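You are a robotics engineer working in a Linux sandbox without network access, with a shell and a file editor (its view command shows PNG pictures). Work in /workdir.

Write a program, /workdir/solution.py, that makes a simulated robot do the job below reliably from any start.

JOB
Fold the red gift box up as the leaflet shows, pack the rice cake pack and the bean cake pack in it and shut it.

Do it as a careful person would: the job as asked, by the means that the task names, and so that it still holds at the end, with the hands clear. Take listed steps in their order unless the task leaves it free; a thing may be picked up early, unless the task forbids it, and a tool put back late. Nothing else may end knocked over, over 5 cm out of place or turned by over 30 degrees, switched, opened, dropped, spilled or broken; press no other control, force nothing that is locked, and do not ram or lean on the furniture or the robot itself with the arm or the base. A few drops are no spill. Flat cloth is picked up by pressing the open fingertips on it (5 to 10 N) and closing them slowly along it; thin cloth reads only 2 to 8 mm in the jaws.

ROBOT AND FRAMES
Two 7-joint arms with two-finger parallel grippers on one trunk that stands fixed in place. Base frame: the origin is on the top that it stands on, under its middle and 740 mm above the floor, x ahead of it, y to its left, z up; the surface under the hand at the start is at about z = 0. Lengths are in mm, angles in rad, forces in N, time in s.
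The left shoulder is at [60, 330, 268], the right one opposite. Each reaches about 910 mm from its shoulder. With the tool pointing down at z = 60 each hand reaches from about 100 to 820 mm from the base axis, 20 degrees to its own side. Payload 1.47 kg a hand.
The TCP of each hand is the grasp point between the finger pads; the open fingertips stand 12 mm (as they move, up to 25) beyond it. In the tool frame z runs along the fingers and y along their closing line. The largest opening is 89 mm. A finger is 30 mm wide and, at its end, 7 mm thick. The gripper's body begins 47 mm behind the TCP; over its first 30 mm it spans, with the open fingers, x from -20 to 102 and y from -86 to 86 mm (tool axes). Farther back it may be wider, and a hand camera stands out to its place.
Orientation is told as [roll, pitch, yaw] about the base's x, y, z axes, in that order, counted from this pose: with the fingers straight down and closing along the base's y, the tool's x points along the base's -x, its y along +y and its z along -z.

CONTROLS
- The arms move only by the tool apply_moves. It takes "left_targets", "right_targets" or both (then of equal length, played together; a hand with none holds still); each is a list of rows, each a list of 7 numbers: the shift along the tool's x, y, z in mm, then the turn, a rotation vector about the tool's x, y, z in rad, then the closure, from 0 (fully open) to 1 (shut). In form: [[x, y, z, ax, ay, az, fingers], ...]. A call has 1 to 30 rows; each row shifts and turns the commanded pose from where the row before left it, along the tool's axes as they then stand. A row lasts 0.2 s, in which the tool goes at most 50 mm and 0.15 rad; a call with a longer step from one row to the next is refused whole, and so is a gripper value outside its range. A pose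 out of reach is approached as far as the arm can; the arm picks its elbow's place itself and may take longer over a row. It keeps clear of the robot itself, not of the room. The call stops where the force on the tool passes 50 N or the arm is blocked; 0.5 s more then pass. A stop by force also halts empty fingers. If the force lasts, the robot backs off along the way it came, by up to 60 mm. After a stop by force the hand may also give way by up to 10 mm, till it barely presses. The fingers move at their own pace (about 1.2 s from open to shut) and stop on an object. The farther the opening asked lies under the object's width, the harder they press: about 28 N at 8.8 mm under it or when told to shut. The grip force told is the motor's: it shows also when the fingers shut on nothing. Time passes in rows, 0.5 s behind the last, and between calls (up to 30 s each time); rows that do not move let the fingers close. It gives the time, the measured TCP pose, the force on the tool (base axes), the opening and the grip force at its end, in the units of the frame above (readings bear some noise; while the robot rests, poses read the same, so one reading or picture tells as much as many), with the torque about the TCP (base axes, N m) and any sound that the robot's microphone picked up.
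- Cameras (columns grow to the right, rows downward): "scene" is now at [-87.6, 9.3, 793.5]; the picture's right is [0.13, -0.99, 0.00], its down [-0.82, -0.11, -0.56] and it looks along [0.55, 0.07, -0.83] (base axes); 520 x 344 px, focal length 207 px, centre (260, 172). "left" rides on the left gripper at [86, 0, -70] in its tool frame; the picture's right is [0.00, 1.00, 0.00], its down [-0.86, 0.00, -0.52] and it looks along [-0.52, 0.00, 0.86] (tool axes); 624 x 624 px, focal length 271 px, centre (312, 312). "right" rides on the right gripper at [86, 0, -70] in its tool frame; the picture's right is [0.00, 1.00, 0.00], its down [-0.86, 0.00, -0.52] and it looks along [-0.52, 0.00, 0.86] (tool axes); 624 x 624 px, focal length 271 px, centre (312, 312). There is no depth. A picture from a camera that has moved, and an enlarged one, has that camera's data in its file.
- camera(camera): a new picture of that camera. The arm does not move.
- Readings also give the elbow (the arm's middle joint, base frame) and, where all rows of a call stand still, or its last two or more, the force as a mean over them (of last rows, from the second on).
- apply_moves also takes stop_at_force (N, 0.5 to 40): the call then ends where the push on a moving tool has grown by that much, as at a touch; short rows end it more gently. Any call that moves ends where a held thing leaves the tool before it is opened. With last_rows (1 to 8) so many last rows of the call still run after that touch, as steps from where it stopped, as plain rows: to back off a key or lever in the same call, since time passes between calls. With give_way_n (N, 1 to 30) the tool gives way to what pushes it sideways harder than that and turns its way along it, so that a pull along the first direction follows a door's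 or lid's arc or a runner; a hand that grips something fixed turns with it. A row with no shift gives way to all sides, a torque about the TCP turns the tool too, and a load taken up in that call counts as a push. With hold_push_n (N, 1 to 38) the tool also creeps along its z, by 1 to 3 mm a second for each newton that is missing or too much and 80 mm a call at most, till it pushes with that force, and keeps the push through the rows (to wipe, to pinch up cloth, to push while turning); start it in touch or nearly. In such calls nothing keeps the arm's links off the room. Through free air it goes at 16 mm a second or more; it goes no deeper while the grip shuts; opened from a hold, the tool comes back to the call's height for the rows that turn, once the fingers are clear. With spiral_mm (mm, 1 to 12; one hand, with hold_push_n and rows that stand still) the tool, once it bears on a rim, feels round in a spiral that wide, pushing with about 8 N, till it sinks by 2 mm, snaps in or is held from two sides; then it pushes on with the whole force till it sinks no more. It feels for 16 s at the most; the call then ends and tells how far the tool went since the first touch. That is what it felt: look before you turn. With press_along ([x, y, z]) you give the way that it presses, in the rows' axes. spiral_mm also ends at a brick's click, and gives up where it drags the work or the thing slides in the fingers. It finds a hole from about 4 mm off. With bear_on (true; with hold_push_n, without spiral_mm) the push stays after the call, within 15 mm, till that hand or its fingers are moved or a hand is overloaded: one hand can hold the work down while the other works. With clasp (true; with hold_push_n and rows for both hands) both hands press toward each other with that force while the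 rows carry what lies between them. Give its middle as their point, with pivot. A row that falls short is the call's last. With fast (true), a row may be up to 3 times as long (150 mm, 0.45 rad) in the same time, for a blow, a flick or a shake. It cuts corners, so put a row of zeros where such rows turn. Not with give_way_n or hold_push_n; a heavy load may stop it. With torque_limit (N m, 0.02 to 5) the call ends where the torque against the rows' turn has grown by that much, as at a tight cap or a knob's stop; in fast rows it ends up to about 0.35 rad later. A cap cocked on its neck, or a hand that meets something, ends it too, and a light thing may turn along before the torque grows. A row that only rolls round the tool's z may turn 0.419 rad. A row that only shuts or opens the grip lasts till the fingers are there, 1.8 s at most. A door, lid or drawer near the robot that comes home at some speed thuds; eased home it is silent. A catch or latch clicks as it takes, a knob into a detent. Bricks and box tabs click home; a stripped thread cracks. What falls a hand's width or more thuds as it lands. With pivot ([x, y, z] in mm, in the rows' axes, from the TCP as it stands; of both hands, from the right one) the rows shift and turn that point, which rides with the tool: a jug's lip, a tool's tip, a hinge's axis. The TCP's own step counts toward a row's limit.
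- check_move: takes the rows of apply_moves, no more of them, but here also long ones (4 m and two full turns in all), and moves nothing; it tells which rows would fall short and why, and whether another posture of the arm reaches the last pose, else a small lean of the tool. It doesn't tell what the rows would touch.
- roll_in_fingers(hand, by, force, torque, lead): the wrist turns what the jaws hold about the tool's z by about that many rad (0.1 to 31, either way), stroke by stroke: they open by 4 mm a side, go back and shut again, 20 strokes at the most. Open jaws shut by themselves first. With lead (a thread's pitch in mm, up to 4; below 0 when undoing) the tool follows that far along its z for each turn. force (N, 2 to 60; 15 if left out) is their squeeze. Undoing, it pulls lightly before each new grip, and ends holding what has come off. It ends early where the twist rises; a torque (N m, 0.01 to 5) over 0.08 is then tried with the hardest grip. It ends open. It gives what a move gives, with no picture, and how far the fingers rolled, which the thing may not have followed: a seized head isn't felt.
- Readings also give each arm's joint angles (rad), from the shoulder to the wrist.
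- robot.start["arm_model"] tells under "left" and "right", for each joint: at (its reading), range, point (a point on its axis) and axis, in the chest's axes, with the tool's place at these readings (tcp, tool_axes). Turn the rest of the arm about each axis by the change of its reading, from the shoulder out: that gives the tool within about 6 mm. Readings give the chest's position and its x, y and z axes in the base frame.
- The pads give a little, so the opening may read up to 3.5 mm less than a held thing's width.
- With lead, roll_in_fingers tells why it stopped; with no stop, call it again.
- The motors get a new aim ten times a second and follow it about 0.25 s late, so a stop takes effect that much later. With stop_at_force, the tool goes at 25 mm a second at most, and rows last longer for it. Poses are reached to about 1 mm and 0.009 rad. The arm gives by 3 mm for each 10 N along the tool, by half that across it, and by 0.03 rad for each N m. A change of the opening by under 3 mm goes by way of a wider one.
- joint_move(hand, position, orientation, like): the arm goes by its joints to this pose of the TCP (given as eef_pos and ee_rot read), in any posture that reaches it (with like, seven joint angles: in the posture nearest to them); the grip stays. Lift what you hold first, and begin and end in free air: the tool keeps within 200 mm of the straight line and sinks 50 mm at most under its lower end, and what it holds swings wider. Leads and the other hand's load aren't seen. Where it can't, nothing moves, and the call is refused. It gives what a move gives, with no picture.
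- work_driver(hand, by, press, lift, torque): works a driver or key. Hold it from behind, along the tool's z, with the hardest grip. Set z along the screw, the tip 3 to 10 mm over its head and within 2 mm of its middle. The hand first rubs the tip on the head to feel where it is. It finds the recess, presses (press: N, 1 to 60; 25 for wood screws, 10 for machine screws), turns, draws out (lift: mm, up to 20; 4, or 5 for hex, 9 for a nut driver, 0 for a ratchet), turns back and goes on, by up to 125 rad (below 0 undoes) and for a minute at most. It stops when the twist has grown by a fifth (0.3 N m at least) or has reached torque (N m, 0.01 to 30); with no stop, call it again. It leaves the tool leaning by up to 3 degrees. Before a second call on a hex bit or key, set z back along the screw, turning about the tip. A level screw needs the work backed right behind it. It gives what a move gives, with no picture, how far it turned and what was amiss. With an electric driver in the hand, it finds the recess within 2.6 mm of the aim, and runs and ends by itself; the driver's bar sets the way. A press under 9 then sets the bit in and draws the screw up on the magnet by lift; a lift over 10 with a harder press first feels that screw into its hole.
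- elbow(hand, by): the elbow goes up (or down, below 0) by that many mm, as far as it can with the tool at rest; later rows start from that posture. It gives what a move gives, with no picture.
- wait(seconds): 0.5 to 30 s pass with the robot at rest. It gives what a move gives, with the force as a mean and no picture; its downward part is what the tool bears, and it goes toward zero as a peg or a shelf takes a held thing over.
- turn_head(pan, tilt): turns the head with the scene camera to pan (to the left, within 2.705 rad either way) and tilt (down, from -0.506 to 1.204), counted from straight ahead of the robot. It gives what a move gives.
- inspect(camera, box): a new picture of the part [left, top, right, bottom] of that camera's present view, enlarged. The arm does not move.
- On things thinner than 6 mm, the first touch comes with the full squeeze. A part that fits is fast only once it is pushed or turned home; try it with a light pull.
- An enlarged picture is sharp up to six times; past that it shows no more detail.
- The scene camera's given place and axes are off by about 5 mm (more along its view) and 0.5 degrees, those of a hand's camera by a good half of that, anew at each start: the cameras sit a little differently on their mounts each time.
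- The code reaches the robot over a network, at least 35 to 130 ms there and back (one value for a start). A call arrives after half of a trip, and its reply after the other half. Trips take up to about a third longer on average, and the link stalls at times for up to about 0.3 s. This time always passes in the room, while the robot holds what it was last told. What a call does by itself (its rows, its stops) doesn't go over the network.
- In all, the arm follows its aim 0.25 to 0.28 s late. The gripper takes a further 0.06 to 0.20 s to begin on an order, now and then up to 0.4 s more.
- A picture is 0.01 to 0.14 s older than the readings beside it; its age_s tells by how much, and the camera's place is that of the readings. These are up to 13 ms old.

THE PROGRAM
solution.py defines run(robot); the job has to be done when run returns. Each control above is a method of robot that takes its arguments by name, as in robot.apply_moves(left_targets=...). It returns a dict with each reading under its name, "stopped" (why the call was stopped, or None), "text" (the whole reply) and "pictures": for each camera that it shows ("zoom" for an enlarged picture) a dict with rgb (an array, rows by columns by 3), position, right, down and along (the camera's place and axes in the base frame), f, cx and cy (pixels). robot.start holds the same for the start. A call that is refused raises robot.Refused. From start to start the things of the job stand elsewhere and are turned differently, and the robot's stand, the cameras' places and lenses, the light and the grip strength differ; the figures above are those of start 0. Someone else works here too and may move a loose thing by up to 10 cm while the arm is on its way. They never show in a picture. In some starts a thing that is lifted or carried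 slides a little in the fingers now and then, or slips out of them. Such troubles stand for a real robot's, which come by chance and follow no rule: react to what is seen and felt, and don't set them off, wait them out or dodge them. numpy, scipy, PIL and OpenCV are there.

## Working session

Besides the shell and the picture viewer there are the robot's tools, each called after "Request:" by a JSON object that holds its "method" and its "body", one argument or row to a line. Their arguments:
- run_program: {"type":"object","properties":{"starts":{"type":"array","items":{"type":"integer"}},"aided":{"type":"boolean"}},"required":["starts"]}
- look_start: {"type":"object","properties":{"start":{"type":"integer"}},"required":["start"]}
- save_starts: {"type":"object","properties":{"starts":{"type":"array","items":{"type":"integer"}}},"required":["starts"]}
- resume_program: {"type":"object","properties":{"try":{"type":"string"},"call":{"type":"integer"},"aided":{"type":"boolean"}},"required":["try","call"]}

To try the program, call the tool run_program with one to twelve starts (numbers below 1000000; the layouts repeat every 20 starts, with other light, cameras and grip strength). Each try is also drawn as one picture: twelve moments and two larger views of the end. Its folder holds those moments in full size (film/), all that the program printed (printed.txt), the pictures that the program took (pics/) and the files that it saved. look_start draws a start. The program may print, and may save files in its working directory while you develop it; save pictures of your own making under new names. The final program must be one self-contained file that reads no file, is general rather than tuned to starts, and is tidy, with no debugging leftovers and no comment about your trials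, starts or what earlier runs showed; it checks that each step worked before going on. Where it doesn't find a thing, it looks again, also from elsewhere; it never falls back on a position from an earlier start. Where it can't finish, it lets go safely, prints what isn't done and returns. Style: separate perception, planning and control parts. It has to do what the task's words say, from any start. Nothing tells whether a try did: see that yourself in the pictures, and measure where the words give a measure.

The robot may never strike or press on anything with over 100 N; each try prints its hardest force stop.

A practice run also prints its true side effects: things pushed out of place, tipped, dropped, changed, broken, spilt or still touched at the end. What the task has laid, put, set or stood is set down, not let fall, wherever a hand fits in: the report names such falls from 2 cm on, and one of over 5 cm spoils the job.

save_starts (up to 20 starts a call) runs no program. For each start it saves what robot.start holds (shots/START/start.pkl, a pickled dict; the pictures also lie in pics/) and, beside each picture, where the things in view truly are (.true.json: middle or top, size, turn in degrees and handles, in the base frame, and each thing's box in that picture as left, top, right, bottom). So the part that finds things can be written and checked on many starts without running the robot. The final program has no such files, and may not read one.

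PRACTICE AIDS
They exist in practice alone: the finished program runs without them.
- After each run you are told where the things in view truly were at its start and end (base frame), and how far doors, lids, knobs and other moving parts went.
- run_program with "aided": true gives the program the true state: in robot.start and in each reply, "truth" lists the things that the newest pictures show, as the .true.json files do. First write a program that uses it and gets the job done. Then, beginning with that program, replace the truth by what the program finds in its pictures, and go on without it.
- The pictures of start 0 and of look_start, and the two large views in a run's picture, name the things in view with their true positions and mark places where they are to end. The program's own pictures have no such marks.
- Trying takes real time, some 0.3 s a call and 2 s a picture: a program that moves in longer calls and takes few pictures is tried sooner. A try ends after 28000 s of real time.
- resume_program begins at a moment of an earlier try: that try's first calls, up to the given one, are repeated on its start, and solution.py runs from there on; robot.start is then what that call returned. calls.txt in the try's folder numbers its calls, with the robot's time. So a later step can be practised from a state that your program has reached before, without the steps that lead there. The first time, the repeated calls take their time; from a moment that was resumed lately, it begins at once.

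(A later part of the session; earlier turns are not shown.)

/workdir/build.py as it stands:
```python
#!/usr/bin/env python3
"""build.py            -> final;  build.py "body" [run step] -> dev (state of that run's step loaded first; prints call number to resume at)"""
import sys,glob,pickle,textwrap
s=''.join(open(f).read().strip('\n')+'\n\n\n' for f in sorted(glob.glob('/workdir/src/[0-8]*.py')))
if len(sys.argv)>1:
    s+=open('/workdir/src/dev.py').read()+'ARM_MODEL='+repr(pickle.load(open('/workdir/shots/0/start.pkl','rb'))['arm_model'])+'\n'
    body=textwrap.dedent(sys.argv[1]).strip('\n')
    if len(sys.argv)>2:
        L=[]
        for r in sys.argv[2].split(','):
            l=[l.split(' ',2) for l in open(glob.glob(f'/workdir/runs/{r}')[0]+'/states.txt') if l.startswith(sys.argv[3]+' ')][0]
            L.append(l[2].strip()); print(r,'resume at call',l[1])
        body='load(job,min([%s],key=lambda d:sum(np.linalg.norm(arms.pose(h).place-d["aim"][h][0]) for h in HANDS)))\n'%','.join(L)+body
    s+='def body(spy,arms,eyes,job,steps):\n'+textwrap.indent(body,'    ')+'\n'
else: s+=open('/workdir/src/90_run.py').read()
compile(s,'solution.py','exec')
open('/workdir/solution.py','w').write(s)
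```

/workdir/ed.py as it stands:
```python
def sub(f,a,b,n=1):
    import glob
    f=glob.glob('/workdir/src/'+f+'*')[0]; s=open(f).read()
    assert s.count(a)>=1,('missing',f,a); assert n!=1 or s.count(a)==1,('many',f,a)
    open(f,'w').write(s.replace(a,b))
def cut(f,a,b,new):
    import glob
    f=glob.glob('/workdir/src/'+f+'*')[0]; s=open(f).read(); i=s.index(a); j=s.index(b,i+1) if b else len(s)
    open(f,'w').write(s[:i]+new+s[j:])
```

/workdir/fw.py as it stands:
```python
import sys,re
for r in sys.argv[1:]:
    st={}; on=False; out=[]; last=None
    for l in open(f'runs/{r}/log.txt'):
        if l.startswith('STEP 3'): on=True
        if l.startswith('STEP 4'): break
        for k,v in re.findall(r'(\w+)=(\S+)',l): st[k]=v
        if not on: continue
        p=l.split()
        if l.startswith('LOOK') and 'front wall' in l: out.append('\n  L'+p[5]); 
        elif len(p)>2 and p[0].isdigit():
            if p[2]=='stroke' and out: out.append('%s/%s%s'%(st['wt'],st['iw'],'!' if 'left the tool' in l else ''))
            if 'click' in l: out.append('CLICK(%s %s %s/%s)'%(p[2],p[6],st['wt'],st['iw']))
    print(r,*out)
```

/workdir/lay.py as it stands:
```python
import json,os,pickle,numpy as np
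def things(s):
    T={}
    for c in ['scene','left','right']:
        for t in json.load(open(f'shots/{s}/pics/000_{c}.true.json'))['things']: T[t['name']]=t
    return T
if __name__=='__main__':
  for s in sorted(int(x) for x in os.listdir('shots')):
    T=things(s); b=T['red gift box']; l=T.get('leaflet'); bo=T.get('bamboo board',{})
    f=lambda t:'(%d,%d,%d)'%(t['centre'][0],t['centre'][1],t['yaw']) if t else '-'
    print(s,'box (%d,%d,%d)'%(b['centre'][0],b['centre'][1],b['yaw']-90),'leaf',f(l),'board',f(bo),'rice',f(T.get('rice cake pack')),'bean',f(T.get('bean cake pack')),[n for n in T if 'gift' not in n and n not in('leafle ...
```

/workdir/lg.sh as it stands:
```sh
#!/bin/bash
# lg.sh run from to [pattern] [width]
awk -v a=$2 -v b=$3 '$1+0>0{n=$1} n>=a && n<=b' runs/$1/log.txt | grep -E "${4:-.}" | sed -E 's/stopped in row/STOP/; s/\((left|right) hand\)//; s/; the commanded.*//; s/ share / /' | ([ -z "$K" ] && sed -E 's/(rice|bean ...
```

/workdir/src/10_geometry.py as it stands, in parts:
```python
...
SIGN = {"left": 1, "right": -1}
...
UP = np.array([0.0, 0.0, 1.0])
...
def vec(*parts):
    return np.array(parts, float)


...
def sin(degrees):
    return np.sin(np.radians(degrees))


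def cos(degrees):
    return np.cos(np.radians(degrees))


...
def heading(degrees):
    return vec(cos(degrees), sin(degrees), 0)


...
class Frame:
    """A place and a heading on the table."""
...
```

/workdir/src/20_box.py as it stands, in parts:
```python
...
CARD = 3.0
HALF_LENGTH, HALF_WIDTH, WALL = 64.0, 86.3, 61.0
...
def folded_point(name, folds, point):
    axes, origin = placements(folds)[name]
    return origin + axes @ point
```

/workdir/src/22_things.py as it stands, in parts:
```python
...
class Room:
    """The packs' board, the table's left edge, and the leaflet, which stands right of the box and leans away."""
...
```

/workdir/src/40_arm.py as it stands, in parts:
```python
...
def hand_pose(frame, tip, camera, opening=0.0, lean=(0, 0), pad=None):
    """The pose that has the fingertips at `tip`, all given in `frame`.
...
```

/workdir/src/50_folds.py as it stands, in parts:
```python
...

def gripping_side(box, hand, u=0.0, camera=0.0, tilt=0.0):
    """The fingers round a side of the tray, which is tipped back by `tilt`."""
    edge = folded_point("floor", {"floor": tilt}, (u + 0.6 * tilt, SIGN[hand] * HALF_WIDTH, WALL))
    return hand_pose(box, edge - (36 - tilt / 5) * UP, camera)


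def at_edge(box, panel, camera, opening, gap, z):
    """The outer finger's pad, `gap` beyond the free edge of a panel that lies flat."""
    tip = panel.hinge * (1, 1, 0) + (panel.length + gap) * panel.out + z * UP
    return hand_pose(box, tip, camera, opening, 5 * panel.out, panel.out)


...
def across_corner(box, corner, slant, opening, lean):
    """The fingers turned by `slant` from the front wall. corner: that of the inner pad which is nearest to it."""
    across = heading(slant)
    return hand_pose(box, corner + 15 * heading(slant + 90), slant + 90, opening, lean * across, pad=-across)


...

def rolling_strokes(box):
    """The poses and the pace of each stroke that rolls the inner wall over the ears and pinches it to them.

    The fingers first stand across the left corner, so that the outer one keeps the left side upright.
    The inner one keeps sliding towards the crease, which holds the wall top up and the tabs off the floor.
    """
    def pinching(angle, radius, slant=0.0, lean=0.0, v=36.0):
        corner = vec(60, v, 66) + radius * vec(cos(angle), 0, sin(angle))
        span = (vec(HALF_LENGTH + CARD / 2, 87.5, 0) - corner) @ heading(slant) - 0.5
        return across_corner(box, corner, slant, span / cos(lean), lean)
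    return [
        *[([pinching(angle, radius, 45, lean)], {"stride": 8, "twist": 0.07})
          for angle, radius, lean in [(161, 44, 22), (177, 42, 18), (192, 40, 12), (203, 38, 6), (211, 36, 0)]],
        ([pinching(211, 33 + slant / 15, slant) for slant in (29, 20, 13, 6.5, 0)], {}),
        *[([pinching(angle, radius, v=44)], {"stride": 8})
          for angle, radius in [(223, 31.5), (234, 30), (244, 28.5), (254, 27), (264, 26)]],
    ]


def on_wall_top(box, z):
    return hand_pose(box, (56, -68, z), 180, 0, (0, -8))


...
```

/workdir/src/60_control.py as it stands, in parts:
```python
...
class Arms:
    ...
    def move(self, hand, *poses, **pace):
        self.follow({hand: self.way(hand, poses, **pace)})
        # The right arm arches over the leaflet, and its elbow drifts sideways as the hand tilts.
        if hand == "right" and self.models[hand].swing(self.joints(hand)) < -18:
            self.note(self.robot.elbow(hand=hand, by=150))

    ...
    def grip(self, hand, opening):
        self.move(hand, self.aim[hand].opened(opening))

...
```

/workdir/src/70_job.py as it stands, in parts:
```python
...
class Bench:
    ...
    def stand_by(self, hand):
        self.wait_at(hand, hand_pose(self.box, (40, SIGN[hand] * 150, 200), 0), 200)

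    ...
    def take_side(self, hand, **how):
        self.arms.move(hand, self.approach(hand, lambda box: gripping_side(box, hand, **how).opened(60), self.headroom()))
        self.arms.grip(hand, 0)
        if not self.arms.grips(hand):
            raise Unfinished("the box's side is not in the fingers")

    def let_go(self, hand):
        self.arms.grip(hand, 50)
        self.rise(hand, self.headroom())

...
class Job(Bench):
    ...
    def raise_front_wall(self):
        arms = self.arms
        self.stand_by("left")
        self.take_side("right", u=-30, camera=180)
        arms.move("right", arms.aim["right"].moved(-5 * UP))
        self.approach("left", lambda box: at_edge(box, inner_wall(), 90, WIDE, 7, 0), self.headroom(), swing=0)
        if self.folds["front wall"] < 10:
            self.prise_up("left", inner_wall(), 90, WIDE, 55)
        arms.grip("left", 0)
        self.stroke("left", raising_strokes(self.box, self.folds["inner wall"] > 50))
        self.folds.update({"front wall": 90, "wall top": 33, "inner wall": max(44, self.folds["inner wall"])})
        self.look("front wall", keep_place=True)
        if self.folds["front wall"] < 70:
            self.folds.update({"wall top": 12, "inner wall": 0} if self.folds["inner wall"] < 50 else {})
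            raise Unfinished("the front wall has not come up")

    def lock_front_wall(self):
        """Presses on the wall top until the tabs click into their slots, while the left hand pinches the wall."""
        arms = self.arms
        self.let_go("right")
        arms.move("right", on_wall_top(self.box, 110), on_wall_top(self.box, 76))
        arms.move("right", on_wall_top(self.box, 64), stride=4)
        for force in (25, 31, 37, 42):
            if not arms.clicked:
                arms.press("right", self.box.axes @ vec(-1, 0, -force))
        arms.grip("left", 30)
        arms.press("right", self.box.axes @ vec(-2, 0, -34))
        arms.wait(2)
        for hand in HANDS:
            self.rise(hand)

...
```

Request:
{"method": "run_program", "body": {
  "starts": [36,38],
  "aided": true
}}

```text
start 36: the program ran to its end; ended at 64 s after 60 calls; force stops 0; side effects: none; picture: runs/058_start36/film.png
truly, at the start (base frame, mm): red gift box middle [293.0, 151.0, 2.0], turned 82.0 degrees; rice cake pack middle [643.0, 46.0, 17.0], turned 3.0 degrees; red gift box inside top [291.0, 151.0, 3.0], turned 82.0 degrees; bean cake pack middle [638.0, 146.0, 17.0], turned 3.0 degrees; leaflet middle [315.0, -101.0, 133.0], turned 178.0 degrees; red gift box right front ear middle [399.0, 254.0, 2.0], turned to -0.0 degrees (shut 90.0, open 0.0); red gift box left front ear middle [366.0, 23.0, 2.0], turned to -0.0 degrees (shut 90.0, open 0.0); red gift box right side middle [309.0, 267.0, 2.0], turned to -0.0 degrees (shut 90.0, open 0.0); red gift box left side middle [276.0, 35.0, 2.0], turned to -0.0 degrees (shut 90.0, open 0.0); red gift box wall top middle [420.0, 133.0, 2.0], turned to -0.0 degrees (shut 90.0, open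 0.0); red gift box front wall middle [387.0, 138.0, 2.0], turned to -0.0 degrees (shut 90.0, open 0.0); red gift box inner wall middle [453.0, 128.0, 2.0], turned to -0.0 degrees (shut 90.0, open 0.0); red gift box right back ear middle [220.0, 280.0, 2.0], turned to 0.0 degrees (shut 90.0, open 0.0); red gift box left back ear middle [187.0, 48.0, 2.0], turned to 0.0 degrees (shut 90.0, open 0.0); red gift box back wall middle [199.0, 164.0, 2.0], turned to -0.0 degrees (shut 90.0, open 0.0); bamboo board middle [640.0, 96.0, 6.0], turned 3.0 degrees
truly, at the end (base frame, mm): red gift box middle [294.0, 152.0, 2.0], turned 82.0 degrees; red gift box inside top [292.0, 152.0, 3.0], turned 82.0 degrees; red gift box wall top middle [421.0, 133.0, 2.0], turned to -0.1 degrees (shut 90.0, open 0.0); red gift box front wall middle [388.0, 138.0, 2.0], turned to 0.0 degrees (shut 90.0, open 0.0); red gift box inner wall middle [454.0, 128.0, 2.0], turned to 0.1 degrees (shut 90.0, open 0.0); red gift box right front ear middle [401.0, 254.0, 2.0], turned to -0.0 degrees (shut 90.0, open 0.0); red gift box left side middle [277.0, 36.0, 2.0], turned to 0.1 degrees (shut 90.0, open 0.0); red gift box left back ear middle [188.0, 50.0, 2.0], turned to 0.0 degrees (shut 90.0, open 0.0); red gift box back wall middle [200.0, 166.0, 2.0], turned to -0.0 degrees (shut 90.0, open 0.0); red gift box left front ear middle [366.0, 23.0, 2.0], turned to 0.0 degrees (shut 90.0, open 0.0); leaflet middle [315.0, -101.0, 133.0], turned 178.0 degrees; red gift box right side middle [311.0, 268.0, 2.0], turned to 0.0 degrees (shut 90.0, open 0.0); red gift box lid middle [112.0, 179.0, 2.0], turned to 0.0 degrees (shut 90.0, open 0.0); red gift box left lid wing middle [94.0, 77.0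, 2.0], turned to 0.0 degrees (shut 90.0, open 0.0); red gift box right back ear middle [222.0, 281.0, 2.0], turned to 0.0 degrees (shut 90.0, open 0.0); bamboo board middle [640.0, 96.0, 6.0], turned 3.0 degrees
truly, parts that move: red gift box right front ear turns from 90 (shut) to 0 (open) degrees: -0 at the start, -0 to -0 on the way, -0 at the end; red gift box left front ear turns from 90 (shut) to 0 (open) degrees: -0 at the start, -0 to -0 on the way, 0 at the end; red gift box right side turns from 90 (shut) to 0 (open) degrees: -0 at the start, -0 to -0 on the way, 0 at the end; red gift box left side turns from 90 (shut) to 0 (open) degrees: -0 at the start, -0 to 0.1 on the way, 0.1 at the end; red gift box wall top turns from 90 (shut) to 0 (open) degrees: -0 at the start, -0.1 to 0.4 on the way, -0.1 at the end; red gift box front wall turns from 90 (shut) to 0 (open) degrees: -0 at the start, -0 to -0 on the way, 0 at the end; red gift box inner wall turns from 90 (shut) to 0 (open) degrees: -0 at the start, -0 to 0.1 on the way, 0.1 at the end; red gift box right back ear turns from 90 (shut) to 0 (open) degrees: 0 at the start, 0 to 0 on the way, 0 at the end
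tip 7.8/13.3 4.2/8.6 4.2/7.0 3.9/8.1 5.2/8.2 6.6/11.1 6.0/12.0 5.6/11.5
pad 2.0/3.3 2.0/1.4 0.7/1.2 1.3/1.9 1.5/1.3 1.2/2.1 1.2/3.0 1.3/3.8
21.0
DONE 60

start 38: the program ran to its end; ended at 65 s after 59 calls; force stops 0; side effects: none; picture: runs/058_start38/film.png
truly, at the start (base frame, mm): red gift box middle [299.0, 174.0, 2.0], turned 87.0 degrees; rice cake pack middle [720.0, 129.0, 17.0], turned 138.0 degrees; red gift box inside top [297.0, 174.0, 3.0], turned 87.0 degrees; bean cake pack middle [653.0, 54.0, 17.0], turned 138.0 degrees; leaflet middle [308.0, -96.0, 133.0], turned -178.0 degrees; red gift box right front ear middle [394.0, 286.0, 2.0], turned to -0.0 degrees (shut 90.0, open 0.0); red gift box right side middle [304.0, 291.0, 2.0], turned to -0.0 degrees (shut 90.0, open 0.0); red gift box left front ear middle [383.0, 52.0, 2.0], turned to -0.0 degrees (shut 90.0, open 0.0); red gift box wall top middle [427.0, 167.0, 2.0], turned to -0.0 degrees (shut 90.0, open 0.0); red gift box inner wall middle [460.0, 166.0, 2.0], turned to -0.0 degrees (shut 90.0, open 0.0); red gift box front wall middle [393.0, 169.0, 2.0], turned to -0.0 degrees (shut 90.0, open 0.0); red gift box left side middle [293.0, 57.0, 2.0], turned to -0.0 degrees (shut 90.0, open 0.0); red gift box right back ear middle [214.0, 295.0, 2.0], turned to 0.0 degrees (shut 90.0, open 0.0); red gift box left back ear middle [203.0, 61.0, 2.0], turned to 0.0 degrees (shut 90.0, open 0.0); red gift box back wall middle [204.0, 178.0, 2.0], turned to -0.0 degrees (shut 90.0, open 0.0); red gift box right lid wing middle [117.0, 287.0, 2.0], turned to 0.0 degrees (shut 90.0, open 0.0)
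truly, at the end (base frame, mm): red gift box middle [299.0, 174.0, 2.0], turned 87.0 degrees; red gift box inside top [297.0, 174.0, 3.0], turned 87.0 degrees; red gift box wall top middle [427.0, 168.0, 2.0], turned to -0.1 degrees (shut 90.0, open 0.0); red gift box inner wall middle [461.0, 166.0, 2.0], turned to 0.1 degrees (shut 90.0, open 0.0); red gift box front wall middle [394.0, 169.0, 2.0], turned to 0.0 degrees (shut 90.0, open 0.0); red gift box left side middle [293.0, 57.0, 2.0], turned to 0.1 degrees (shut 90.0, open 0.0); red gift box right front ear middle [395.0, 287.0, 2.0], turned to 0.0 degrees (shut 90.0, open 0.0); red gift box left front ear middle [383.0, 53.0, 2.0], turned to 0.0 degrees (shut 90.0, open 0.0); red gift box left back ear middle [203.0, 62.0, 2.0], turned to 0.0 degrees (shut 90.0, open 0.0); red gift box back wall middle [204.0, 179.0, 2.0], turned to -0.0 degrees (shut 90.0, open 0.0); red gift box right side middle [305.0, 291.0, 2.0], turned to 0.0 degrees (shut 90.0, open 0.0); leaflet middle [308.0, -96.0, 133.0], turned -178.0 degrees; red gift box right back ear middle [215.0, 296.0, 2.0], turned to 0.0 degrees (shut 90.0, open 0.0); red gift box lid middle [115.0, 183.0, 2.0], turned to 0.0 degrees (shut 90.0, open 0.0); red gift box left lid wing middle [107.0, 80.0, 2.0], turned to 0.0 degrees (shut 90.0, open 0.0); red gift box right lid wing middle [117.0, 287.0, 2.0], turned to -0.0 degrees (shut 90.0, open 0.0)
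truly, parts that move: red gift box right front ear turns from 90 (shut) to 0 (open) degrees: -0 at the start, -0 to -0 on the way, 0 at the end; red gift box right side turns from 90 (shut) to 0 (open) degrees: -0 at the start, -0 to -0 on the way, 0 at the end; red gift box left front ear turns from 90 (shut) to 0 (open) degrees: -0 at the start, -0 to -0 on the way, 0 at the end; red gift box wall top turns from 90 (shut) to 0 (open) degrees: -0 at the start, -0.1 to 0.3 on the way, -0.1 at the end; red gift box inner wall turns from 90 (shut) to 0 (open) degrees: -0 at the start, -0 to 0.1 on the way, 0.1 at the end; red gift box front wall turns from 90 (shut) to 0 (open) degrees: -0 at the start, -0 to -0 on the way, 0 at the end; red gift box left side turns from 90 (shut) to 0 (open) degrees: -0 at the start, -0 to 0.1 on the way, 0.1 at the end; red gift box right back ear turns from 90 (shut) to 0 (open) degrees: 0 at the start, 0 to 0 on the way, 0 at the end
tip 6.8/9.2 5.3/8.6 4.8/9.0 4.8/9.0 5.3/9.2 5.1/9.2 4.5/7.9 6.4/11.8
pad 1.0/2.8 1.1/2.6 0.3/2.0 1.4/2.9 2.1/2.0 0.3/2.5 0.6/2.2 0.4/1.5
18.6
DONE 59
```

```bash
cd /workdir && python3 - <<'E'
from ed import *
cut('50','def rolling_strokes','def on_wall_top','''def rolling_strokes(box):
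    """The poses and the pace of each stroke that rolls the inner wall over the ears and pinches it to them.

    The fingers first stand across the left corner, so that the outer one keeps the left side upright. Then the
    inner one slides in from the free edge: that holds the wall top up, and has the leverage for tabs that scrape.
    """
    def pinching(angle, radius, slant=0.0, lean=0.0):
        corner = vec(60, 36, 66) + radius * vec(cos(angle), 0, sin(angle))
        to_corner = vec(HALF_LENGTH + CARD / 2, 87.5, 0) - corner
        span = min(to_corner @ heading(slant), (to_corner[0] + 30 * sin(slant)) / cos(slant)) - 0.5
        return across_corner(box, corner, slant, span / cos(lean), lean)
    return [
        *[([pinching(angle, radius, 45, lean)], {"stride": 8, "twist": 0.07})
          for angle, radius, lean in [(160, 40.5, 22), (177, 38.5, 18), (192, 38, 12), (203, 37.5, 6), (211, 37, 0)]],
        ([pinching(211, 36, slant) for slant in (37, 29, 21, 14, 7, 0)], {}),
        *[([pinching(angle, radius)], {"stride": 4})
          for angle, radius in [(205, 45), (203, 53), (215, 51.5), (228, 50), (240, 48.5), (250, 47), (259, 45), (267, 43)]],
    ]


''')
E
./build.py "
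global TRIES
TRIES=2
steps(3,4)" 055_start36,055_start21,055_start38 3
```

```text
055_start36 resume at call 200
055_start21 resume at call 202
055_start38 resume at call 194
```

Request:
{"method": "resume_program", "body": {
  "try": "055_start36",
  "call": 200,
  "aided": true
}}

```text
start 36: the program ran to its end; ended at 422 s after 168 calls; force stops 0; side effects: none; picture: runs/059_start36/film.png
truly, at the start (base frame, mm): red gift box middle [293.0, 151.0, 2.0], turned 82.0 degrees; rice cake pack middle [643.0, 46.0, 17.0], turned 3.0 degrees; red gift box inside top [291.0, 151.0, 3.0], turned 82.0 degrees; bean cake pack middle [638.0, 146.0, 17.0], turned 3.0 degrees; leaflet middle [315.0, -101.0, 133.0], turned 178.0 degrees; red gift box right front ear middle [399.0, 254.0, 2.0], turned to -0.0 degrees (shut 90.0, open 0.0); red gift box left front ear middle [366.0, 23.0, 2.0], turned to -0.0 degrees (shut 90.0, open 0.0); red gift box right side middle [309.0, 267.0, 2.0], turned to -0.0 degrees (shut 90.0, open 0.0); red gift box left side middle [276.0, 35.0, 2.0], turned to -0.0 degrees (shut 90.0, open 0.0); red gift box wall top middle [420.0, 133.0, 2.0], turned to -0.0 degrees (shut 90.0, open 0.0); red gift box front wall middle [387.0, 138.0, 2.0], turned to -0.0 degrees (shut 90.0, open 0.0); red gift box inner wall middle [453.0, 128.0, 2.0], turned to -0.0 degrees (shut 90.0, open 0.0); red gift box right back ear middle [220.0, 280.0, 2.0], turned to 0.0 degrees (shut 90.0, open 0.0); red gift box left back ear middle [187.0, 48.0, 2.0], turned to 0.0 degrees (shut 90.0, open 0.0); red gift box back wall middle [199.0, 164.0, 2.0], turned to -0.0 degrees (shut 90.0, open 0.0); bamboo board middle [640.0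, 96.0, 6.0], turned 3.0 degrees
truly, at the end (base frame, mm): red gift box middle [329.0, 158.0, 2.0], turned 91.0 degrees; rice cake pack middle [643.0, 46.0, 17.0], turned 3.0 degrees; red gift box inside top [327.0, 158.0, 3.0], turned 91.0 degrees; bean cake pack middle [638.0, 146.0, 17.0], turned 3.0 degrees; red gift box wall top middle [390.0, 159.0, 64.0], turned to 69.7 degrees (shut 90.0, open 0.0); red gift box right front ear middle [389.0, 217.0, 33.0], turned to 89.6 degrees (shut 90.0, open 0.0); red gift box inner wall middle [386.0, 159.0, 35.0], turned to 108.7 degrees (shut 90.0, open 0.0); red gift box front wall middle [393.0, 159.0, 32.0], turned to 89.8 degrees (shut 90.0, open 0.0); red gift box right side middle [327.0, 245.0, 32.0], turned to 88.3 degrees (shut 90.0, open 0.0); red gift box left front ear middle [391.0, 101.0, 33.0], turned to 89.6 degrees (shut 90.0, open 0.0); red gift box left side middle [331.0, 71.0, 32.0], turned to 88.3 degrees (shut 90.0, open 0.0); red gift box right back ear middle [266.0, 215.0, 33.0], turned to 88.5 degrees (shut 90.0, open 0.0); red gift box left back ear middle [268.0, 99.0, 33.0], turned to 87.6 degrees (shut 90.0, open 0.0); leaflet middle [315.0, -101.0, 133.0], turned 178.0 degrees; red gift box back wall middle [234.0, 156.0, 2.0], turned to 0.0 degrees (shut 90.0, open 0.0); red gift box lid middle [145.0, 155.0, 2.0], turned to 0.0 degrees (shut 90.0, open 0.0)
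truly, parts that move: red gift box right front ear turns from 90 (shut) to 0 (open) degrees: -0 at the start, -0 to 96.1 on the way, 89.6 at the end; red gift box left front ear turns from 90 (shut) to 0 (open) degrees: -0 at the start, -0 to 90.2 on the way, 89.6 at the end; red gift box right side turns from 90 (shut) to 0 (open) degrees: -0 at the start, -0 to 90.2 on the way, 88.3 at the end; red gift box left side turns from 90 (shut) to 0 (open) degrees: -0 at the start, -0 to 90.9 on the way, 88.3 at the end; red gift box wall top turns from 90 (shut) to 0 (open) degrees: -0 at the start, -0 to 97.1 on the way, 69.7 at the end; red gift box front wall turns from 90 (shut) to 0 (open) degrees: -0 at the start, -0 to 90.4 on the way, 89.8 at the end; red gift box inner wall turns from 90 (shut) to 0 (open) degrees: -0 at the start, -0 to 109 on the way, 108.7 at the end; red gift box right back ear turns from 90 (shut) to 0 (open) degrees: 0 at the start, 0 to 89 on the way, 88.5 at the end
FAILED 168 168:it does not stay as it should
```

```bash
cd /workdir; python3 fw.py 059_start36; ./lg.sh 059_start36 49 80 "stroke" 150
```

```text
059_start36 
  L92/90 43/34 54/34 65/34 66/44 69/52 74/45 72/42 71/41 75/47! 77/47 88/49 97/52 97/63 95/67 94/68 
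  L56/52 54/45 49/43 
  L86/83 48/43 45/48 36/65 27/84 53/71 66/57 63/54 62/53 63/64 72/70 81/75 85/78 83/84 76/95 
  L91/90
52 301 stroke L 365,237,84 w72 F3,3,2 o7 e0 sL=85 feL=92 wt=43 iw=34
53 302 stroke L 364,236,76 w70 F1,3,3 o7 e0 feL=94 wt=54
54 303 stroke L 364,235,72 w68 F2,4,5 o7 e0 sL=86 feL=95 wt=65
55 304 stroke L 364,233,69 w66 F4,4,2 o8 e0 wt=66 iw=44 box=327,161,2,y1,t0
56 305 stroke L 365,231,68 w63 F4,5,2 o7 e0 sL=87 feL=94 wt=69 iw=52
57 306 stroke L 373,213,74 w36 F3,4,3 o11 e0 sR=91 sL=88 wt=74 iw=45 box=327,156,2,y1,t0
58 307 stroke L 369,212,71 w46 F3,1,2 o9 e0 sR=90 wt=72 iw=42 box=328,159,2,y1,t0
59 308 stroke L 364,212,68 w54 F3,3,2 o9 e0 sL=87 wt=71 iw=41 box=327,159,2,y1,t0
60 310 stroke L 367,211,62 w48 F0,1,0 o0 e0 sL=88 wt=75 iw=47 box=327,159,2,y2,t0 STOP 3 : the held thing left the tool
61 311 stroke L 368,212,61 w47 F0,0,3 o3 e0 wt=77 box=328,159,2,y1,t0
62 312 stroke L 372,211,55 w39 F1,-1,4 o4 e0 sL=89 feL=93 wt=88 iw=49
63 313 stroke L 377,211,52 w30 F2,1,4 o3 e0 sL=90 feL=92 wt=97 iw=52
64 314 stroke L 380,212,50 w23 F-3,-1,8 o3 e0 feL=91 iw=63 box=327,160,2,y1,t0
65 316 stroke L 383,212,50 w22 F-3,0,6 o6 e0 fw=89 feL=90 wt=95 iw=67 box=328,160,2,y1,t0
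66 316 stroke L 385,212,50 w21 F-4,-1,4 o5 e0 wt=94 iw=68 box=330,160,2,y1,t0
```

```bash
cd /workdir && sed -i "s|out.append('%s/%s%s'%(st\['wt'\],st\['iw'\],|out.append('%s/%s,%s%s'%(st['wt'],st['iw'],st['sL'][-1],|" fw.py && python3 fw.py $(cd runs; ls -d 055_*) | grep -E "^  L9[12]/90 ." | cut -c10-112
```

```text
40/36,5 50/37,5 62/38,5 62/50,6 62/61,6 65/57,6! 64/56,6 64/66,7! 68/66,7 66/80,7 64/94,7! 61/92,7 60/1
41/35,4 52/36,5 65/36,6 64/49,6 62/58,6! 62/60,6 64/58,6! 64/58,6 67/64,7! 67/66,7 68/80,7 68/97,8 67/1
39/38,4 49/38,5 62/38,5 62/51,6 62/60,6 64/65,6 64/70,7! 64/70,7 64/83,7 64/94,7 66/104,8 67/113,8 CLIC
32/45,3 39/50,5 50/53,4 54/60,5 55/68,5 51/72,5 46/88,5! 46/89,5 44/98,6 47/108,6 51/114,7 55/122,7 CLI
40/37,4 50/39,5 61/40,5 59/53,5 58/64,6 60/61,6! 60/61,6 60/72,6! 60/71,6 60/84,6 60/95,7 61/107,7 62/1
39/38,5 50/38,4! 51/38,4 61/40,5 58/55,5 57/67,5 57/64,6 56/80,6 56/92,6 56/108,7 55/113,7 58/121,8 CLI
32/45,3 38/50,5 47/56,5 56/58,5 55/68,5 53/74,5! 53/70,5! 53/70,5 51/80,5! 51/81,5 50/93,6 49/102,6 51/
37/40,5 46/42,5 58/44,5 63/50,6 62/60,6 65/58,6! 65/57,6 64/68,7 66/79,7 65/91,7 67/101,8 68/112,8 CLIC
37/39,5 47/41,5 60/41,5 63/50,6 63/59,6 64/59,6! 64/58,6 65/70,7! 64/71,7 64/84,7! 62/84,7 60/99,7 63/1
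44/33,5 54/33,5 66/33,6 68/43,6 74/47,8 80/40,8 87/42,9! 90/42,9 96/45,0 97/57,0 96/64,0 96/66,0 
34/43,5 40/48,5 50/52,5 58/55,5 57/64,5 57/64,5 55/77,6 55/90,6 54/100,6 55/110,7 57/120,8 CLICK(press 
31/45,3 38/50,5 47/56,5 56/60,5 54/69,5 50/80,5 49/81,5! 49/85,5 48/96,6 48/106,6 50/114,7 54/122,7 CLI
```

```bash
cd /workdir && python3 - <<'E'
from ed import *
cut('50','def gripping_side','def at_edge','''def gripping_side(box, hand, u=0.0, camera=0.0, tilt=0.0, splay=0.0):
    """The fingers round a side of the tray, which is tipped back by `tilt`; they hold it leaning out by `splay`."""
    edge = folded_point("floor", {"floor": tilt}, (u + 0.6 * tilt, SIGN[hand] * (HALF_WIDTH + 24 * sin(splay)), WALL))
    return hand_pose(box, edge - (36 - tilt / 5) * UP, camera, 0, (0, SIGN[hand] * splay))


''')
sub('50','''    The fingers first stand across the left corner, so that the outer one keeps the left side upright. Then the
    inner one slides in from the free edge: that holds the wall top up, and has the leverage for tabs that scrape.
''','''    The fingers first stand across the left corner, so that the outer one keeps the left side upright.
    They end near the free edge, where they have the leverage for tabs that scrape.
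''')
sub('70','''        arms = self.arms
        self.stand_by("left")
        self.take_side("right", u=-30, camera=180)''','''        """The right side is held leaning out: its ear then props the wall top, which keeps the tabs off the floor."""
        arms = self.arms
        self.stand_by("left")
        self.take_side("right", u=-30, camera=180, splay=5)''')
sub('70','''        self.let_go("right")
        arms.move("right", on_wall_top''','''        self.let_go("right")
        for opening in (0, 8):
            arms.grip("left", opening)
        arms.move("right", on_wall_top''')
E
./build.py "
global TRIES
TRIES=1
steps(3,4)" 055_start36,055_start21,055_start38 3
```

```text
055_start36 resume at call 200
055_start21 resume at call 202
055_start38 resume at call 194
```

Request:
{"method": "resume_program", "body": {
  "try": "055_start36",
  "call": 200,
  "aided": true
}}

```text
start 36: the program ran to its end; ended at 346 s after 98 calls; force stops 0; side effects: none; picture: runs/060_start36/film.png
truly, at the start (base frame, mm): red gift box middle [293.0, 151.0, 2.0], turned 82.0 degrees; rice cake pack middle [643.0, 46.0, 17.0], turned 3.0 degrees; red gift box inside top [291.0, 151.0, 3.0], turned 82.0 degrees; bean cake pack middle [638.0, 146.0, 17.0], turned 3.0 degrees; leaflet middle [315.0, -101.0, 133.0], turned 178.0 degrees; red gift box right front ear middle [399.0, 254.0, 2.0], turned to -0.0 degrees (shut 90.0, open 0.0); red gift box left front ear middle [366.0, 23.0, 2.0], turned to -0.0 degrees (shut 90.0, open 0.0); red gift box right side middle [309.0, 267.0, 2.0], turned to -0.0 degrees (shut 90.0, open 0.0); red gift box left side middle [276.0, 35.0, 2.0], turned to -0.0 degrees (shut 90.0, open 0.0); red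 gift box wall top middle [420.0, 133.0, 2.0], turned to -0.0 degrees (shut 90.0, open 0.0); red gift box front wall middle [387.0, 138.0, 2.0], turned to -0.0 degrees (shut 90.0, open 0.0); red gift box inner wall middle [453.0, 128.0, 2.0], turned to -0.0 degrees (shut 90.0, open 0.0); red gift box right back ear middle [220.0, 280.0, 2.0], turned to 0.0 degrees (shut 90.0, open 0.0); red gift box left back ear middle [187.0, 48.0, 2.0], turned to 0.0 degrees (shut 90.0, open 0.0); red gift box back wall middle [199.0, 164.0, 2.0], turned to -0.0 degrees (shut 90.0, open 0.0); bamboo board middle [640.0, 96.0, 6.0], turned 3.0 degrees
truly, at the end (base frame, mm): red gift box middle [327.0, 159.0, 2.0], turned 91.0 degrees; rice cake pack middle [643.0, 46.0, 17.0], turned 3.0 degrees; red gift box inside top [325.0, 159.0, 3.0], turned 91.0 degrees; bean cake pack middle [638.0, 146.0, 17.0], turned 3.0 degrees; red gift box wall top middle [388.0, 160.0, 63.0], turned to 89.0 degrees (shut 90.0, open 0.0); red gift box inner wall middle [384.0, 160.0, 33.0], turned to 90.4 degrees (shut 90.0, open 0.0); red gift box front wall middle [392.0, 160.0, 32.0], turned to 89.5 degrees (shut 90.0, open 0.0); red gift box right side middle [326.0, 246.0, 32.0], turned to 89.3 degrees (shut 90.0, open 0.0); red gift box left front ear middle [389.0, 102.0, 32.0], turned to 89.6 degrees (shut 90.0, open 0.0); red gift box left side middle [329.0, 72.0, 32.0], turned to 89.3 degrees (shut 90.0, open 0.0); red gift box right back ear middle [265.0, 215.0, 32.0], turned to 88.5 degrees (shut 90.0, open 0.0); red gift box left back ear middle [266.0, 101.0, 32.0], turned to 87.6 degrees (shut 90.0, open 0.0); leaflet middle [315.0, -101.0, 133.0], turned 178.0 degrees; red gift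 box back wall middle [232.0, 157.0, 2.0], turned to -0.1 degrees (shut 90.0, open 0.0); red gift box lid middle [143.0, 156.0, 2.0], turned to 0.0 degrees (shut 90.0, open 0.0); red gift box right lid wing middle [138.0, 260.0, 2.0], turned to 0.0 degrees (shut 90.0, open 0.0)
truly, parts that move: red gift box right front ear turns from 90 (shut) to 0 (open) degrees: -0 at the start, -0 to 97.9 on the way, 89.6 at the end; red gift box left front ear turns from 90 (shut) to 0 (open) degrees: -0 at the start, -0 to 104.5 on the way, 89.6 at the end; red gift box right side turns from 90 (shut) to 0 (open) degrees: -0 at the start, -0 to 90 on the way, 89.3 at the end; red gift box left side turns from 90 (shut) to 0 (open) degrees: -0 at the start, -0 to 89.3 on the way, 89.3 at the end; red gift box wall top turns from 90 (shut) to 0 (open) degrees: -0 at the start, -0 to 90.2 on the way, 89 at the end; red gift box front wall turns from 90 (shut) to 0 (open) degrees: -0 at the start, -0 to 91.5 on the way, 89.5 at the end; red gift box inner wall turns from 90 (shut) to 0 (open) degrees: -0 at the start, -0 to 122.2 on the way, 90.4 at the end; red gift box right back ear turns from 90 (shut) to 0 (open) degrees: 0 at the start, 0 to 89 on the way, 88.5 at the end
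DONE 98
```

```bash
cd /workdir; python3 fw.py 060_start36; ./lg.sh 060_start36 20 120 "=" 150
```

```text
060_start36 
  L93/92 43/33,5 56/32,5 61/39,5 57/56,5 55/68,5 56/65,5 53/64,5 52/62,4 50/75,5! 51/75,5 49/90,5 48/101,6 50/109,6 54/114,7 58/120,8 CLICK(press F0,0,23 80/100) 
  L91/90
27 268 take_side R 302,68,48 w3 F0,0,0 o0 e0 c118f sR=85 box=329,159,2,y1,t0
29 271 hover L 425,231,183 w0 F-1,0,0 o8 e6 box=329,160,2,y1,t0
35 276 prise_up L 486,151,25 w89 F0,-1,1 o8 e0 bamboo board=640,96,6,y3,t0
38 280 press L 476,153,16 w89 F5,2,1 o7 e0 box=328,160,2,y1,t0
39 280 press L 475,154,17 w89 F6,1,0 o8 e0 box=327,161,2,y2,t0
40 281 press L 474,154,17 w89 F7,1,0 o8 e0 box=326,161,2,y2,t0
42 285 prise_up L 448,154,67 w89 F6,2,3 o8 e0 wt=35 iw=18
43 286 prise_up L 473,153,65 w88 F0,1,1 o7 e0 wt=12 iw=3 box=327,161,2,y2,t0
45 291 stroke L 540,182,26 w0 F-1,0,1 o8 e-1 box=328,161,2,y1,t0 bamboo board=641,96,6,y3,t0
46 293 stroke L 517,181,58 w0 F3,1,0 o7 e-1 fw=4 wt=28 iw=12 box=327,161,2,y2,t0
47 296 stroke L 397,244,99 w82 F2,-1,0 o6 e0 sR=84 feR=92 fw=91 feL=94 wt=30 iw=13 box=326,162,2,y3,t0
48 297 stroke L 371,244,82 w83 F0,1,2 o6 e0 feR=104 fw=92 feL=98 wt=41 iw=30
52 300 stroke L 366,236,84 w72 F3,2,2 o6 e0 feR=96 fw=91 sL=85 feL=96 wt=43 iw=33 box=326,162,2,y2,t0
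53 301 stroke L 365,235,75 w70 F2,2,3 o7 e0 sR=85 feR=95 wt=56 iw=32
54 302 stroke L 364,233,71 w69 F1,4,6 o8 e0 feR=96 wt=61 iw=39
55 303 stroke L 366,231,69 w66 F3,4,4 o7 e0 feR=95 feL=95 wt=57 iw=56 box=327,161,2,y2,t0
56 304 stroke L 365,230,68 w64 F3,4,2 o7 e0 feR=94 feL=94 wt=55 iw=68
57 306 stroke L 373,212,73 w36 F3,5,2 o10 e0 sR=86 wt=56 iw=65 box=328,156,2,y1,t0
58 307 stroke L 368,211,71 w46 F0,1,2 o10 e0 sR=85 feR=93 fw=90 wt=53 iw=64 box=328,159,2,y2,t0
59 308 stroke L 364,211,68 w54 F2,0,2 o8 e0 feR=94 fw=91 sL=84 feL=95 wt=52 iw=62
60 309 stroke L 367,210,62 w48 F1,0,0 o1 e0 feR=93 fw=90 sL=85 feL=93 wt=50 iw=75 box=327,159,2,y2,t0 STOP 3 : the held thing left the tool
61 310 stroke L 368,211,62 w47 F0,-1,4 o6 e0 feR=92 feL=92 wt=51 box=328,159,2,y2,t0
62 311 stroke L 373,211,57 w38 F-1,0,6 o7 e0 wt=49 iw=90
63 312 stroke L 377,211,54 w30 F-1,0,8 o4 e0 sR=86 feR=90 fw=89 sL=86 feL=90 wt=48 iw=101
64 313 stroke L 381,210,50 w24 F-3,-2,7 o5 e0 wt=50 iw=109 box=328,159,2,y1,t0
65 315 stroke L 385,210,49 w18 F-1,-3,3 o5 e0 sR=87 fw=90 sL=87 wt=54 iw=114 box=329,159,2,y1,t0
66 316 stroke L 388,211,50 w10 F-1,-3,3 o4 e0 sR=88 sL=88 wt=58 iw=120 box=329,159,3,y1,t1
67 318 let_go R 303,68,46 w50 F0,0,0 o0 e0 c119f wt=59 box=329,160,3,y1,t1
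69 321 lock_front_wall L 388,212,49 w9 F0,0,-1 o0 e0 wt=60 box=328,160,3,y1,t1
70 322 lock_front_wall L 388,212,49 w11 F-1,0,0 o0 e0 bw=-1 wt=54 iw=122 box=329,160,2,y1,t1
71 323 lock_front_wall R 387,90,101 w0 F0,0,0 o0 e0 c156f wt=58 iw=121 box=328,160,2,y1,t1
72 325 lock_front_wall R 385,89,91 w0 F0,-2,5 o0 e-1 c149f wt=59 iw=120 box=328,160,2,y1,t0
73 325 press R 385,89,91 w0 F0,-2,8 o0 e-1 c148f wt=60 box=328,160,2,y1,t1
74 326 press R 386,89,91 w0 F-2,-3,12 o0 e-1 c148f iw=119 box=328,160,3,y1,t1
75 327 press R 386,89,91 w0 F-3,-4,14 o-1 e-1 c147f wt=61
77 328 press R 386,89,90 w0 F-2,-3,22 o0 e-1 c146f wt=62 iw=118
78 329 press R 385,89,90 w0 F-2,-4,20 o0 e-1 c146f wt=64 iw=116 box=328,160,2,y1,t1
79 330 press R 385,89,90 w0 F-3,-3,23 o0 e0 c147f wt=67 iw=113
80 331 press R 385,89,90 w0 F-1,-2,21 o0 e0 c146f wt=68 iw=112
81 332 press R 385,89,89 w0 F-2,-1,24 o0 e0 c145f wt=72 iw=108
82 332 press R 384,89,89 w0 F-1,1,22 o1 e0 c144f sR=89 bw=0 sL=89 wt=75 iw=105 box=328,160,2,y1,t0
83 333 press R 384,89,89 w0 F-1,-1,23 o0 e0 c145f wt=79 iw=101
84 334 press R 384,89,89 w0 F0,0,23 o0 e0 c144f wt=80 iw=100 heard: click, click
86 336 lock_front_wall L 388,212,49 w30 F0,-1,-1 o24 e0 wt=81 iw=98
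87 337 press R 384,89,88 w0 F-1,-2,29 o1 e0 c143f wt=84 iw=96
88 337 press R 384,89,88 w0 F-1,-2,30 o0 e0 c143f bw=-1 wt=87 iw=93
89 338 press R 384,89,87 w0 F-1,-2,32 o0 e0 c142f wt=89 iw=92 box=328,160,2,y1,t1
90 339 press R 384,89,87 w0 F-1,-1,31 o0 e0 c142f iw=91 box=328,160,2,y1,t0
91 340 press R 384,89,87 w0 F0,-1,32 o0 e0 c142f bw=0 wt=90
92 340 press R 384,89,87 w0 F0,-2,35 o0 e0 c142f bw=-1
93 343 lock_front_wall R 384,89,87 w0 F-1,-2,34 o0 e0 c141f iw=90 box=328,161,2,y1,t0
94 344 rise L 385,211,156 w30 F1,1,-1 o34 e0 bw=0
95 346 rise R 384,88,179 w0 F0,0,0 o0 e0 c181u beL=88 wt=89 box=327,159,2,y1,t0
```

```bash
cd /workdir && sed -i 's/splay=5/splay=4/' src/70_job.py && for r in runs/055_*; do awk -v r=${r:14} '/^STEP/{s=$2} /^REFUSED/{print r,"step",s,"from",p,"to",int(substr($(NF-2),2)),int($(NF-1)),int($NF),$3,$4,$5,$6; n=1; next} $1+0>0{p=$3" "$4" "$5" "$9; if(n){print "      ->",$1,$5,$9; n=0}}' $r/log.txt; done | paste - - | cut -c1-150; grep -c -i leant runs/055_*/log.txt | tr '\n' ' '; for r in runs/055_*; do echo -n "${r:14}:"; grep -oE " c[0-9]+[uf]" $r/log.txt | tr -d ' c' | sort -n | head -1 | tr '\n' ' '; done; echo; grep -hE "leaflet=|board=" runs/055_start34/log.txt | grep -oE "(leaflet|board)=[^ ]*" | uniq | tr '\n' ' '
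```

```text
33 step 0 from hover L 273,143,134 e15 to 251 127 92 it found no way	      -> 19 252,128,93 e13
33 step 0 from rise L 252,126,142 e7 to 250 127 92 it found no way	      -> 29 251,127,93 e9
33 step 0 from rise L 250,127,141 e7 to 250 126 92 it found no way	      -> 38 250,126,92 e9
33 step 0 from rise L 250,127,144 e6 to 250 126 92 it found no way	      -> 47 251,128,94 e8
34 step 7 from rise L 389,-7,219 e29 to 429 -14 218 it found no way	      -> 567 430,-14,218 e32
34 step 7 from bear L 487,-36,82 e48 to 190 150 221 it found no way	      -> 584 241,30,222 e76
34 step 7 from bear L 487,-34,81 e46 to 188 150 221 it found no way	      -> 606 238,32,221 e77
34 step 7 from bear L 486,-33,82 e47 to 186 149 220 it found no way	      -> 629 237,32,221 e77
34 step 7 from bear L 485,-31,81 e45 to 182 149 220 it found no way	      -> 652 235,32,221 e77
37 step 7 from bear L 541,192,81 e43 to 192 150 222 it found no way	      -> 524 192,149,223 e-3
runs/055_start20/log.txt:0 runs/055_start21/log.txt:0 runs/055_start24/log.txt:0 runs/055_start25/log.txt:0 runs/055_start26/log.txt:0 runs/055_start29/log.txt:0 runs/055_start32/log.txt:0 runs/055_start33/log.txt:0 runs/055_start34/log.txt:6 runs/055_start36/log.txt:0 runs/055_start37/log.txt:0 runs/055_start38/log.txt:0 20:92f 21:97f 24:87f 25:83u 26:85f 29:98u 32:100f 33:90u 34:84u 36:96f 37:82f 38:97u 
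leaflet=222,-256,133,y133,t0 board=770,-302,6,y-141,t0 leaflet=226,-253,133,y133,t0 leaflet=234,-247,133,y131,t0 
```

```bash
cd /workdir && ./lg.sh 055_start33 17 52 "drag|LOOK|reach|TROUBLE|box=" 210 | head -20; K=1 ./lg.sh 055_start25 478 510 "PACK|TROUBLE|bean=|rice=" 130; grep -h "heard" runs/055_*/log.txt | grep -oE "heard.*" | sort | uniq -c
```

```text
LOOK err 0.8,-0.4,0.6  0.51 
24 30 drag L 252,127,84 w84 F0,0,0 o-1 e10  left hand out of reach, approached as far as the arm can: row 1 (row 1: the arm would meet the robot's body; short by 23.0 mm and 0.0 rad)
TROUBLE a pose is out of reach
LOOK err 0.9,-0.4,0.6  0.58 
LOOK err 0.7,-0.4,0.6  0.50 
33 35 drag L 250,127,91 w84 F1,0,0 o0 e9  left hand out of reach, approached as far as the arm can: row 1 (row 1: the arm would meet the robot's body; short by 32.0 mm and 0.0 rad)
TROUBLE a pose is out of reach
LOOK err 0.8,-0.5,0.6  0.57 
LOOK err 0.7,-0.5,0.6  0.49 
42 39 drag L 250,126,88 w84 F-1,0,0 o0 e9  left hand out of reach, approached as far as the arm can: row 1 (row 1: the arm would meet the robot's body; short by 29.0 mm and 0.0 rad)
TROUBLE a pose is out of reach
LOOK err 0.9,-0.5,0.6  0.57 
LOOK err 1.0,-0.6,0.6  0.50 
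51 44 drag L 252,129,27 w84 F-1,-1,0 o0 e22 
PACK rice left err 1,2,0 sure 1.00
PACK bean None err -1,1,1 sure 0.34
492 600 close_in L 708,199,79 w72 F-1,0,0 o0 e0 bean=706,169,17,y-27,t0
PACK bean left err 0,1,1 sure 0.80
TROUBLE the bean cake pack has left its place
PACK bean left NOT SEEN sure 0.00
PACK bean None err -1,1,1 sure 0.45
     11 heard: click, click
```

```bash
cd /workdir && grep -nE "leant|leaflet=" runs/055_start34/log.txt | cut -c1-260 | head -9; ./lg.sh 055_start33 0 75 "box=|hold|prise" 130; cat > t9.py <<'E'
from off import *
import glob
def state(r,i): return eval([l.split(' ',2)[2] for l in open(f'runs/{r}/states.txt') if l.startswith(f'{i} ')][0])
def room_of(r,i=1): return Room(*[Frame(*f) for f in state(r,i)['room']])
if __name__=='__main__':
    print(np.round(state('055_start33',1)['room']),np.round(state('055_start33',1)['place']))
    print(np.round(state('055_start34',1)['room']),[np.round(state('055_start34',i)['box']) for i in range(1,8)])
E
python3 t9.py; python3 wp.py
```

```text
2:1 1 rise L 460,51,323 w89 F0,-1,0 o0 e0 box=429,-56,2,y-37,t0 rice=738,-263,17,y-141,t0 bean=801,-340,17,y-141,t0 leaflet=222,-256,133,y133,t0
403:493 610 close_in R 733,-262,83 w72 F0,0,0 o0 e-2 c91u  the right upper arm leant on something, up to 7 N
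405:495 612 carry_in R 733,-266,37 w72 F-1,1,1 o0 e-4 c84u  the right upper arm leant on something, up to 10 N
408:498 618 hover R 556,-138,107 w48 F0,-1,-1 o0 e-1 c115u rice=561,-134,88,y-138,t0 leaflet=226,-253,133,y133,t0
437:531 658 close_in R 777,-355,82 w72 F1,0,-1 o0 e-6 c95u  the right upper arm leant on something, up to 6 N
439:533 659 carry_in R 776,-359,37 w72 F0,0,0 o0 e-8 c88u  the right upper arm leant on something, up to 10 N
440:534 661 carry_in R 776,-360,37 w48 F0,0,1 o0 e-8 c88u bean=801,-339,17,y-141,t0 the right upper arm leant on something, up to 10 N
441:535 663 rise R 775,-359,103 w48 F0,0,0 o0 e-6 c98u bean=800,-339,83,y-141,t0 the right upper arm leant on something, up to 10 N
442:536 665 hover R 574,-190,108 w48 F0,0,-1 o1 e4 c124u bean=597,-168,87,y-132,t8 leaflet=234,-247,133,y131,t0
1 4 hover L 330,420,334 w89 F-1,-1,1 o0 e41 box=266,154,2,y8,t0   leaflet=294,-121,133,y-167,t0 bamboo board=710,148,6,y53,t0
55 49 drag L 277,140,22 w89 F0,0,0 o0 e23 box=283,162,2,y9,t0 STOP 5 : the held thing left the tool
56 50 drag L 289,145,22 w85 F-2,-1,5 o-1 e23 box=290,166,2,y9,t0
57 51 drag L 330,162,22 w85 F-3,-1,7 o0 e22 box=316,179,2,y10,t0
[[ 302. -120.   12.]
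 [ 707.  150.   53.]
 [ 231.  387.    0.]] [344. 191.  12.]
[[ 229. -260.  -46.]
 [ 773. -298. -142.]
 [ 576.  114.  -44.]] [array([430., -55., -37.]), array([395.,  -6., -46.]), array([383.,   1., -46.]), array([332.,  53., -45.]), array([416.,  15., -52.]), array([393., -13., -46.]), array([395., -13., -46.])]
0|72|324,187,13:14|337,146,-2:0|331,158,4:8|468,196,-5:0|432,177,1:0|ear 232 c100|l0,0,0|l0,0,0
1|0|319,216,21:17|337,152,0:21|315,191,15:9|452,206,-3:167|411,196,6:6|ear 228 c94|l0,0,0|l0,0,0
2|0|414,189,1:0|414,183,1:0|414,183,1:0|486,184,1:0|432,177,1:0|ear 295 c100|l0,10,0|l0,15,0
3|0|370,179,-2:0|370,179,-2:0|352,167,-2:0|478,169,-2:0|442,170,-2:0|ear 257 c105|l0,15,0|l0,0,0
4|0|370,195,3:0|370,189,0:0|364,183,0:0|484,189,0:0|442,183,0:3|ear 251 c97|l0,0,0|l0,0,0
5|119|316,201,18:4|376,211,15:1|376,211,15:0|502,251,12:5|410,152,-3:65|ear 231 c90|l0,0,0|l0,0,0
6|26|444,159,-8:0|443,153,-8:0|408,158,-8:0|461,151,-8:0|455,151,-8:0|ear 344 c123|l0,35,0|l0,20,0
7|0|380,228,8:0|398,217,5:0|398,217,5:0|471,207,-4:1|423,194,5:0|ear 269 c94|l0,0,0|l0,10,0
8|0|399,174,7:0|400,168,7:0|400,168,7:0|495,180,7:0|419,158,-2:1|ear 274 c95|tow|tow
9|0|401,204,5:0|402,198,5:0|390,197,5:0|491,206,5:1|415,187,5:1|ear 274 c94|l0,0,0|l0,0,0
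10|0|418,212,0:0|418,206,0:0|418,206,0:0|484,206,0:0|436,188,3:0|ear 298 c98|l0,15,0|l0,10,0
11|23|342,175,3:7|325,128,-9:0|342,175,3:7|454,157,-9:5|448,152,-6:0|ear 238 c118|l0,0,0|l0,0,0
12|0|418,190,0:0|418,184,0:0|418,184,0:0|484,184,0:0|442,178,0:0|ear 300 c99|l0,10,0|l0,10,0
14|0|393,-7,-47:0|377,1,-47:0|331,49,-47:0|415,12,-53:0|389,-11,-44:0|ear 413 c112|r0,20,0|r20,35,0
15|0|433,204,-4:0|432,198,-4:0|420,199,-4:0|474,195,-4:0|461,178,-4:3|ear 321 c107|l0,35,0|l0,15,0
16|0|334,181,7:220|333,151,-2:15|327,157,1:97|466,176,-5:11|442,183,1:0|ear 227 c95|l0,0,0|l0,0,0
17|0|352,180,2:0|343,157,-4:0|343,157,-4:0|465,160,-7:0|452,155,-7:1|ear 238 c125|l0,0,0|l0,0,0
18|0|381,200,2:0|381,200,2:0|381,200,2:0|489,198,2:0|435,184,2:0|ear 258 c95|l0,0,0|l0,0,0
19|3057|393,227,7:0|393,221,7:0|393,221,7:0|495,233,7:1|408,199,7:10|ear 261 c94|l0,20,0|l0,20,0
2.7561423778533936
46.260068635922046
26
```

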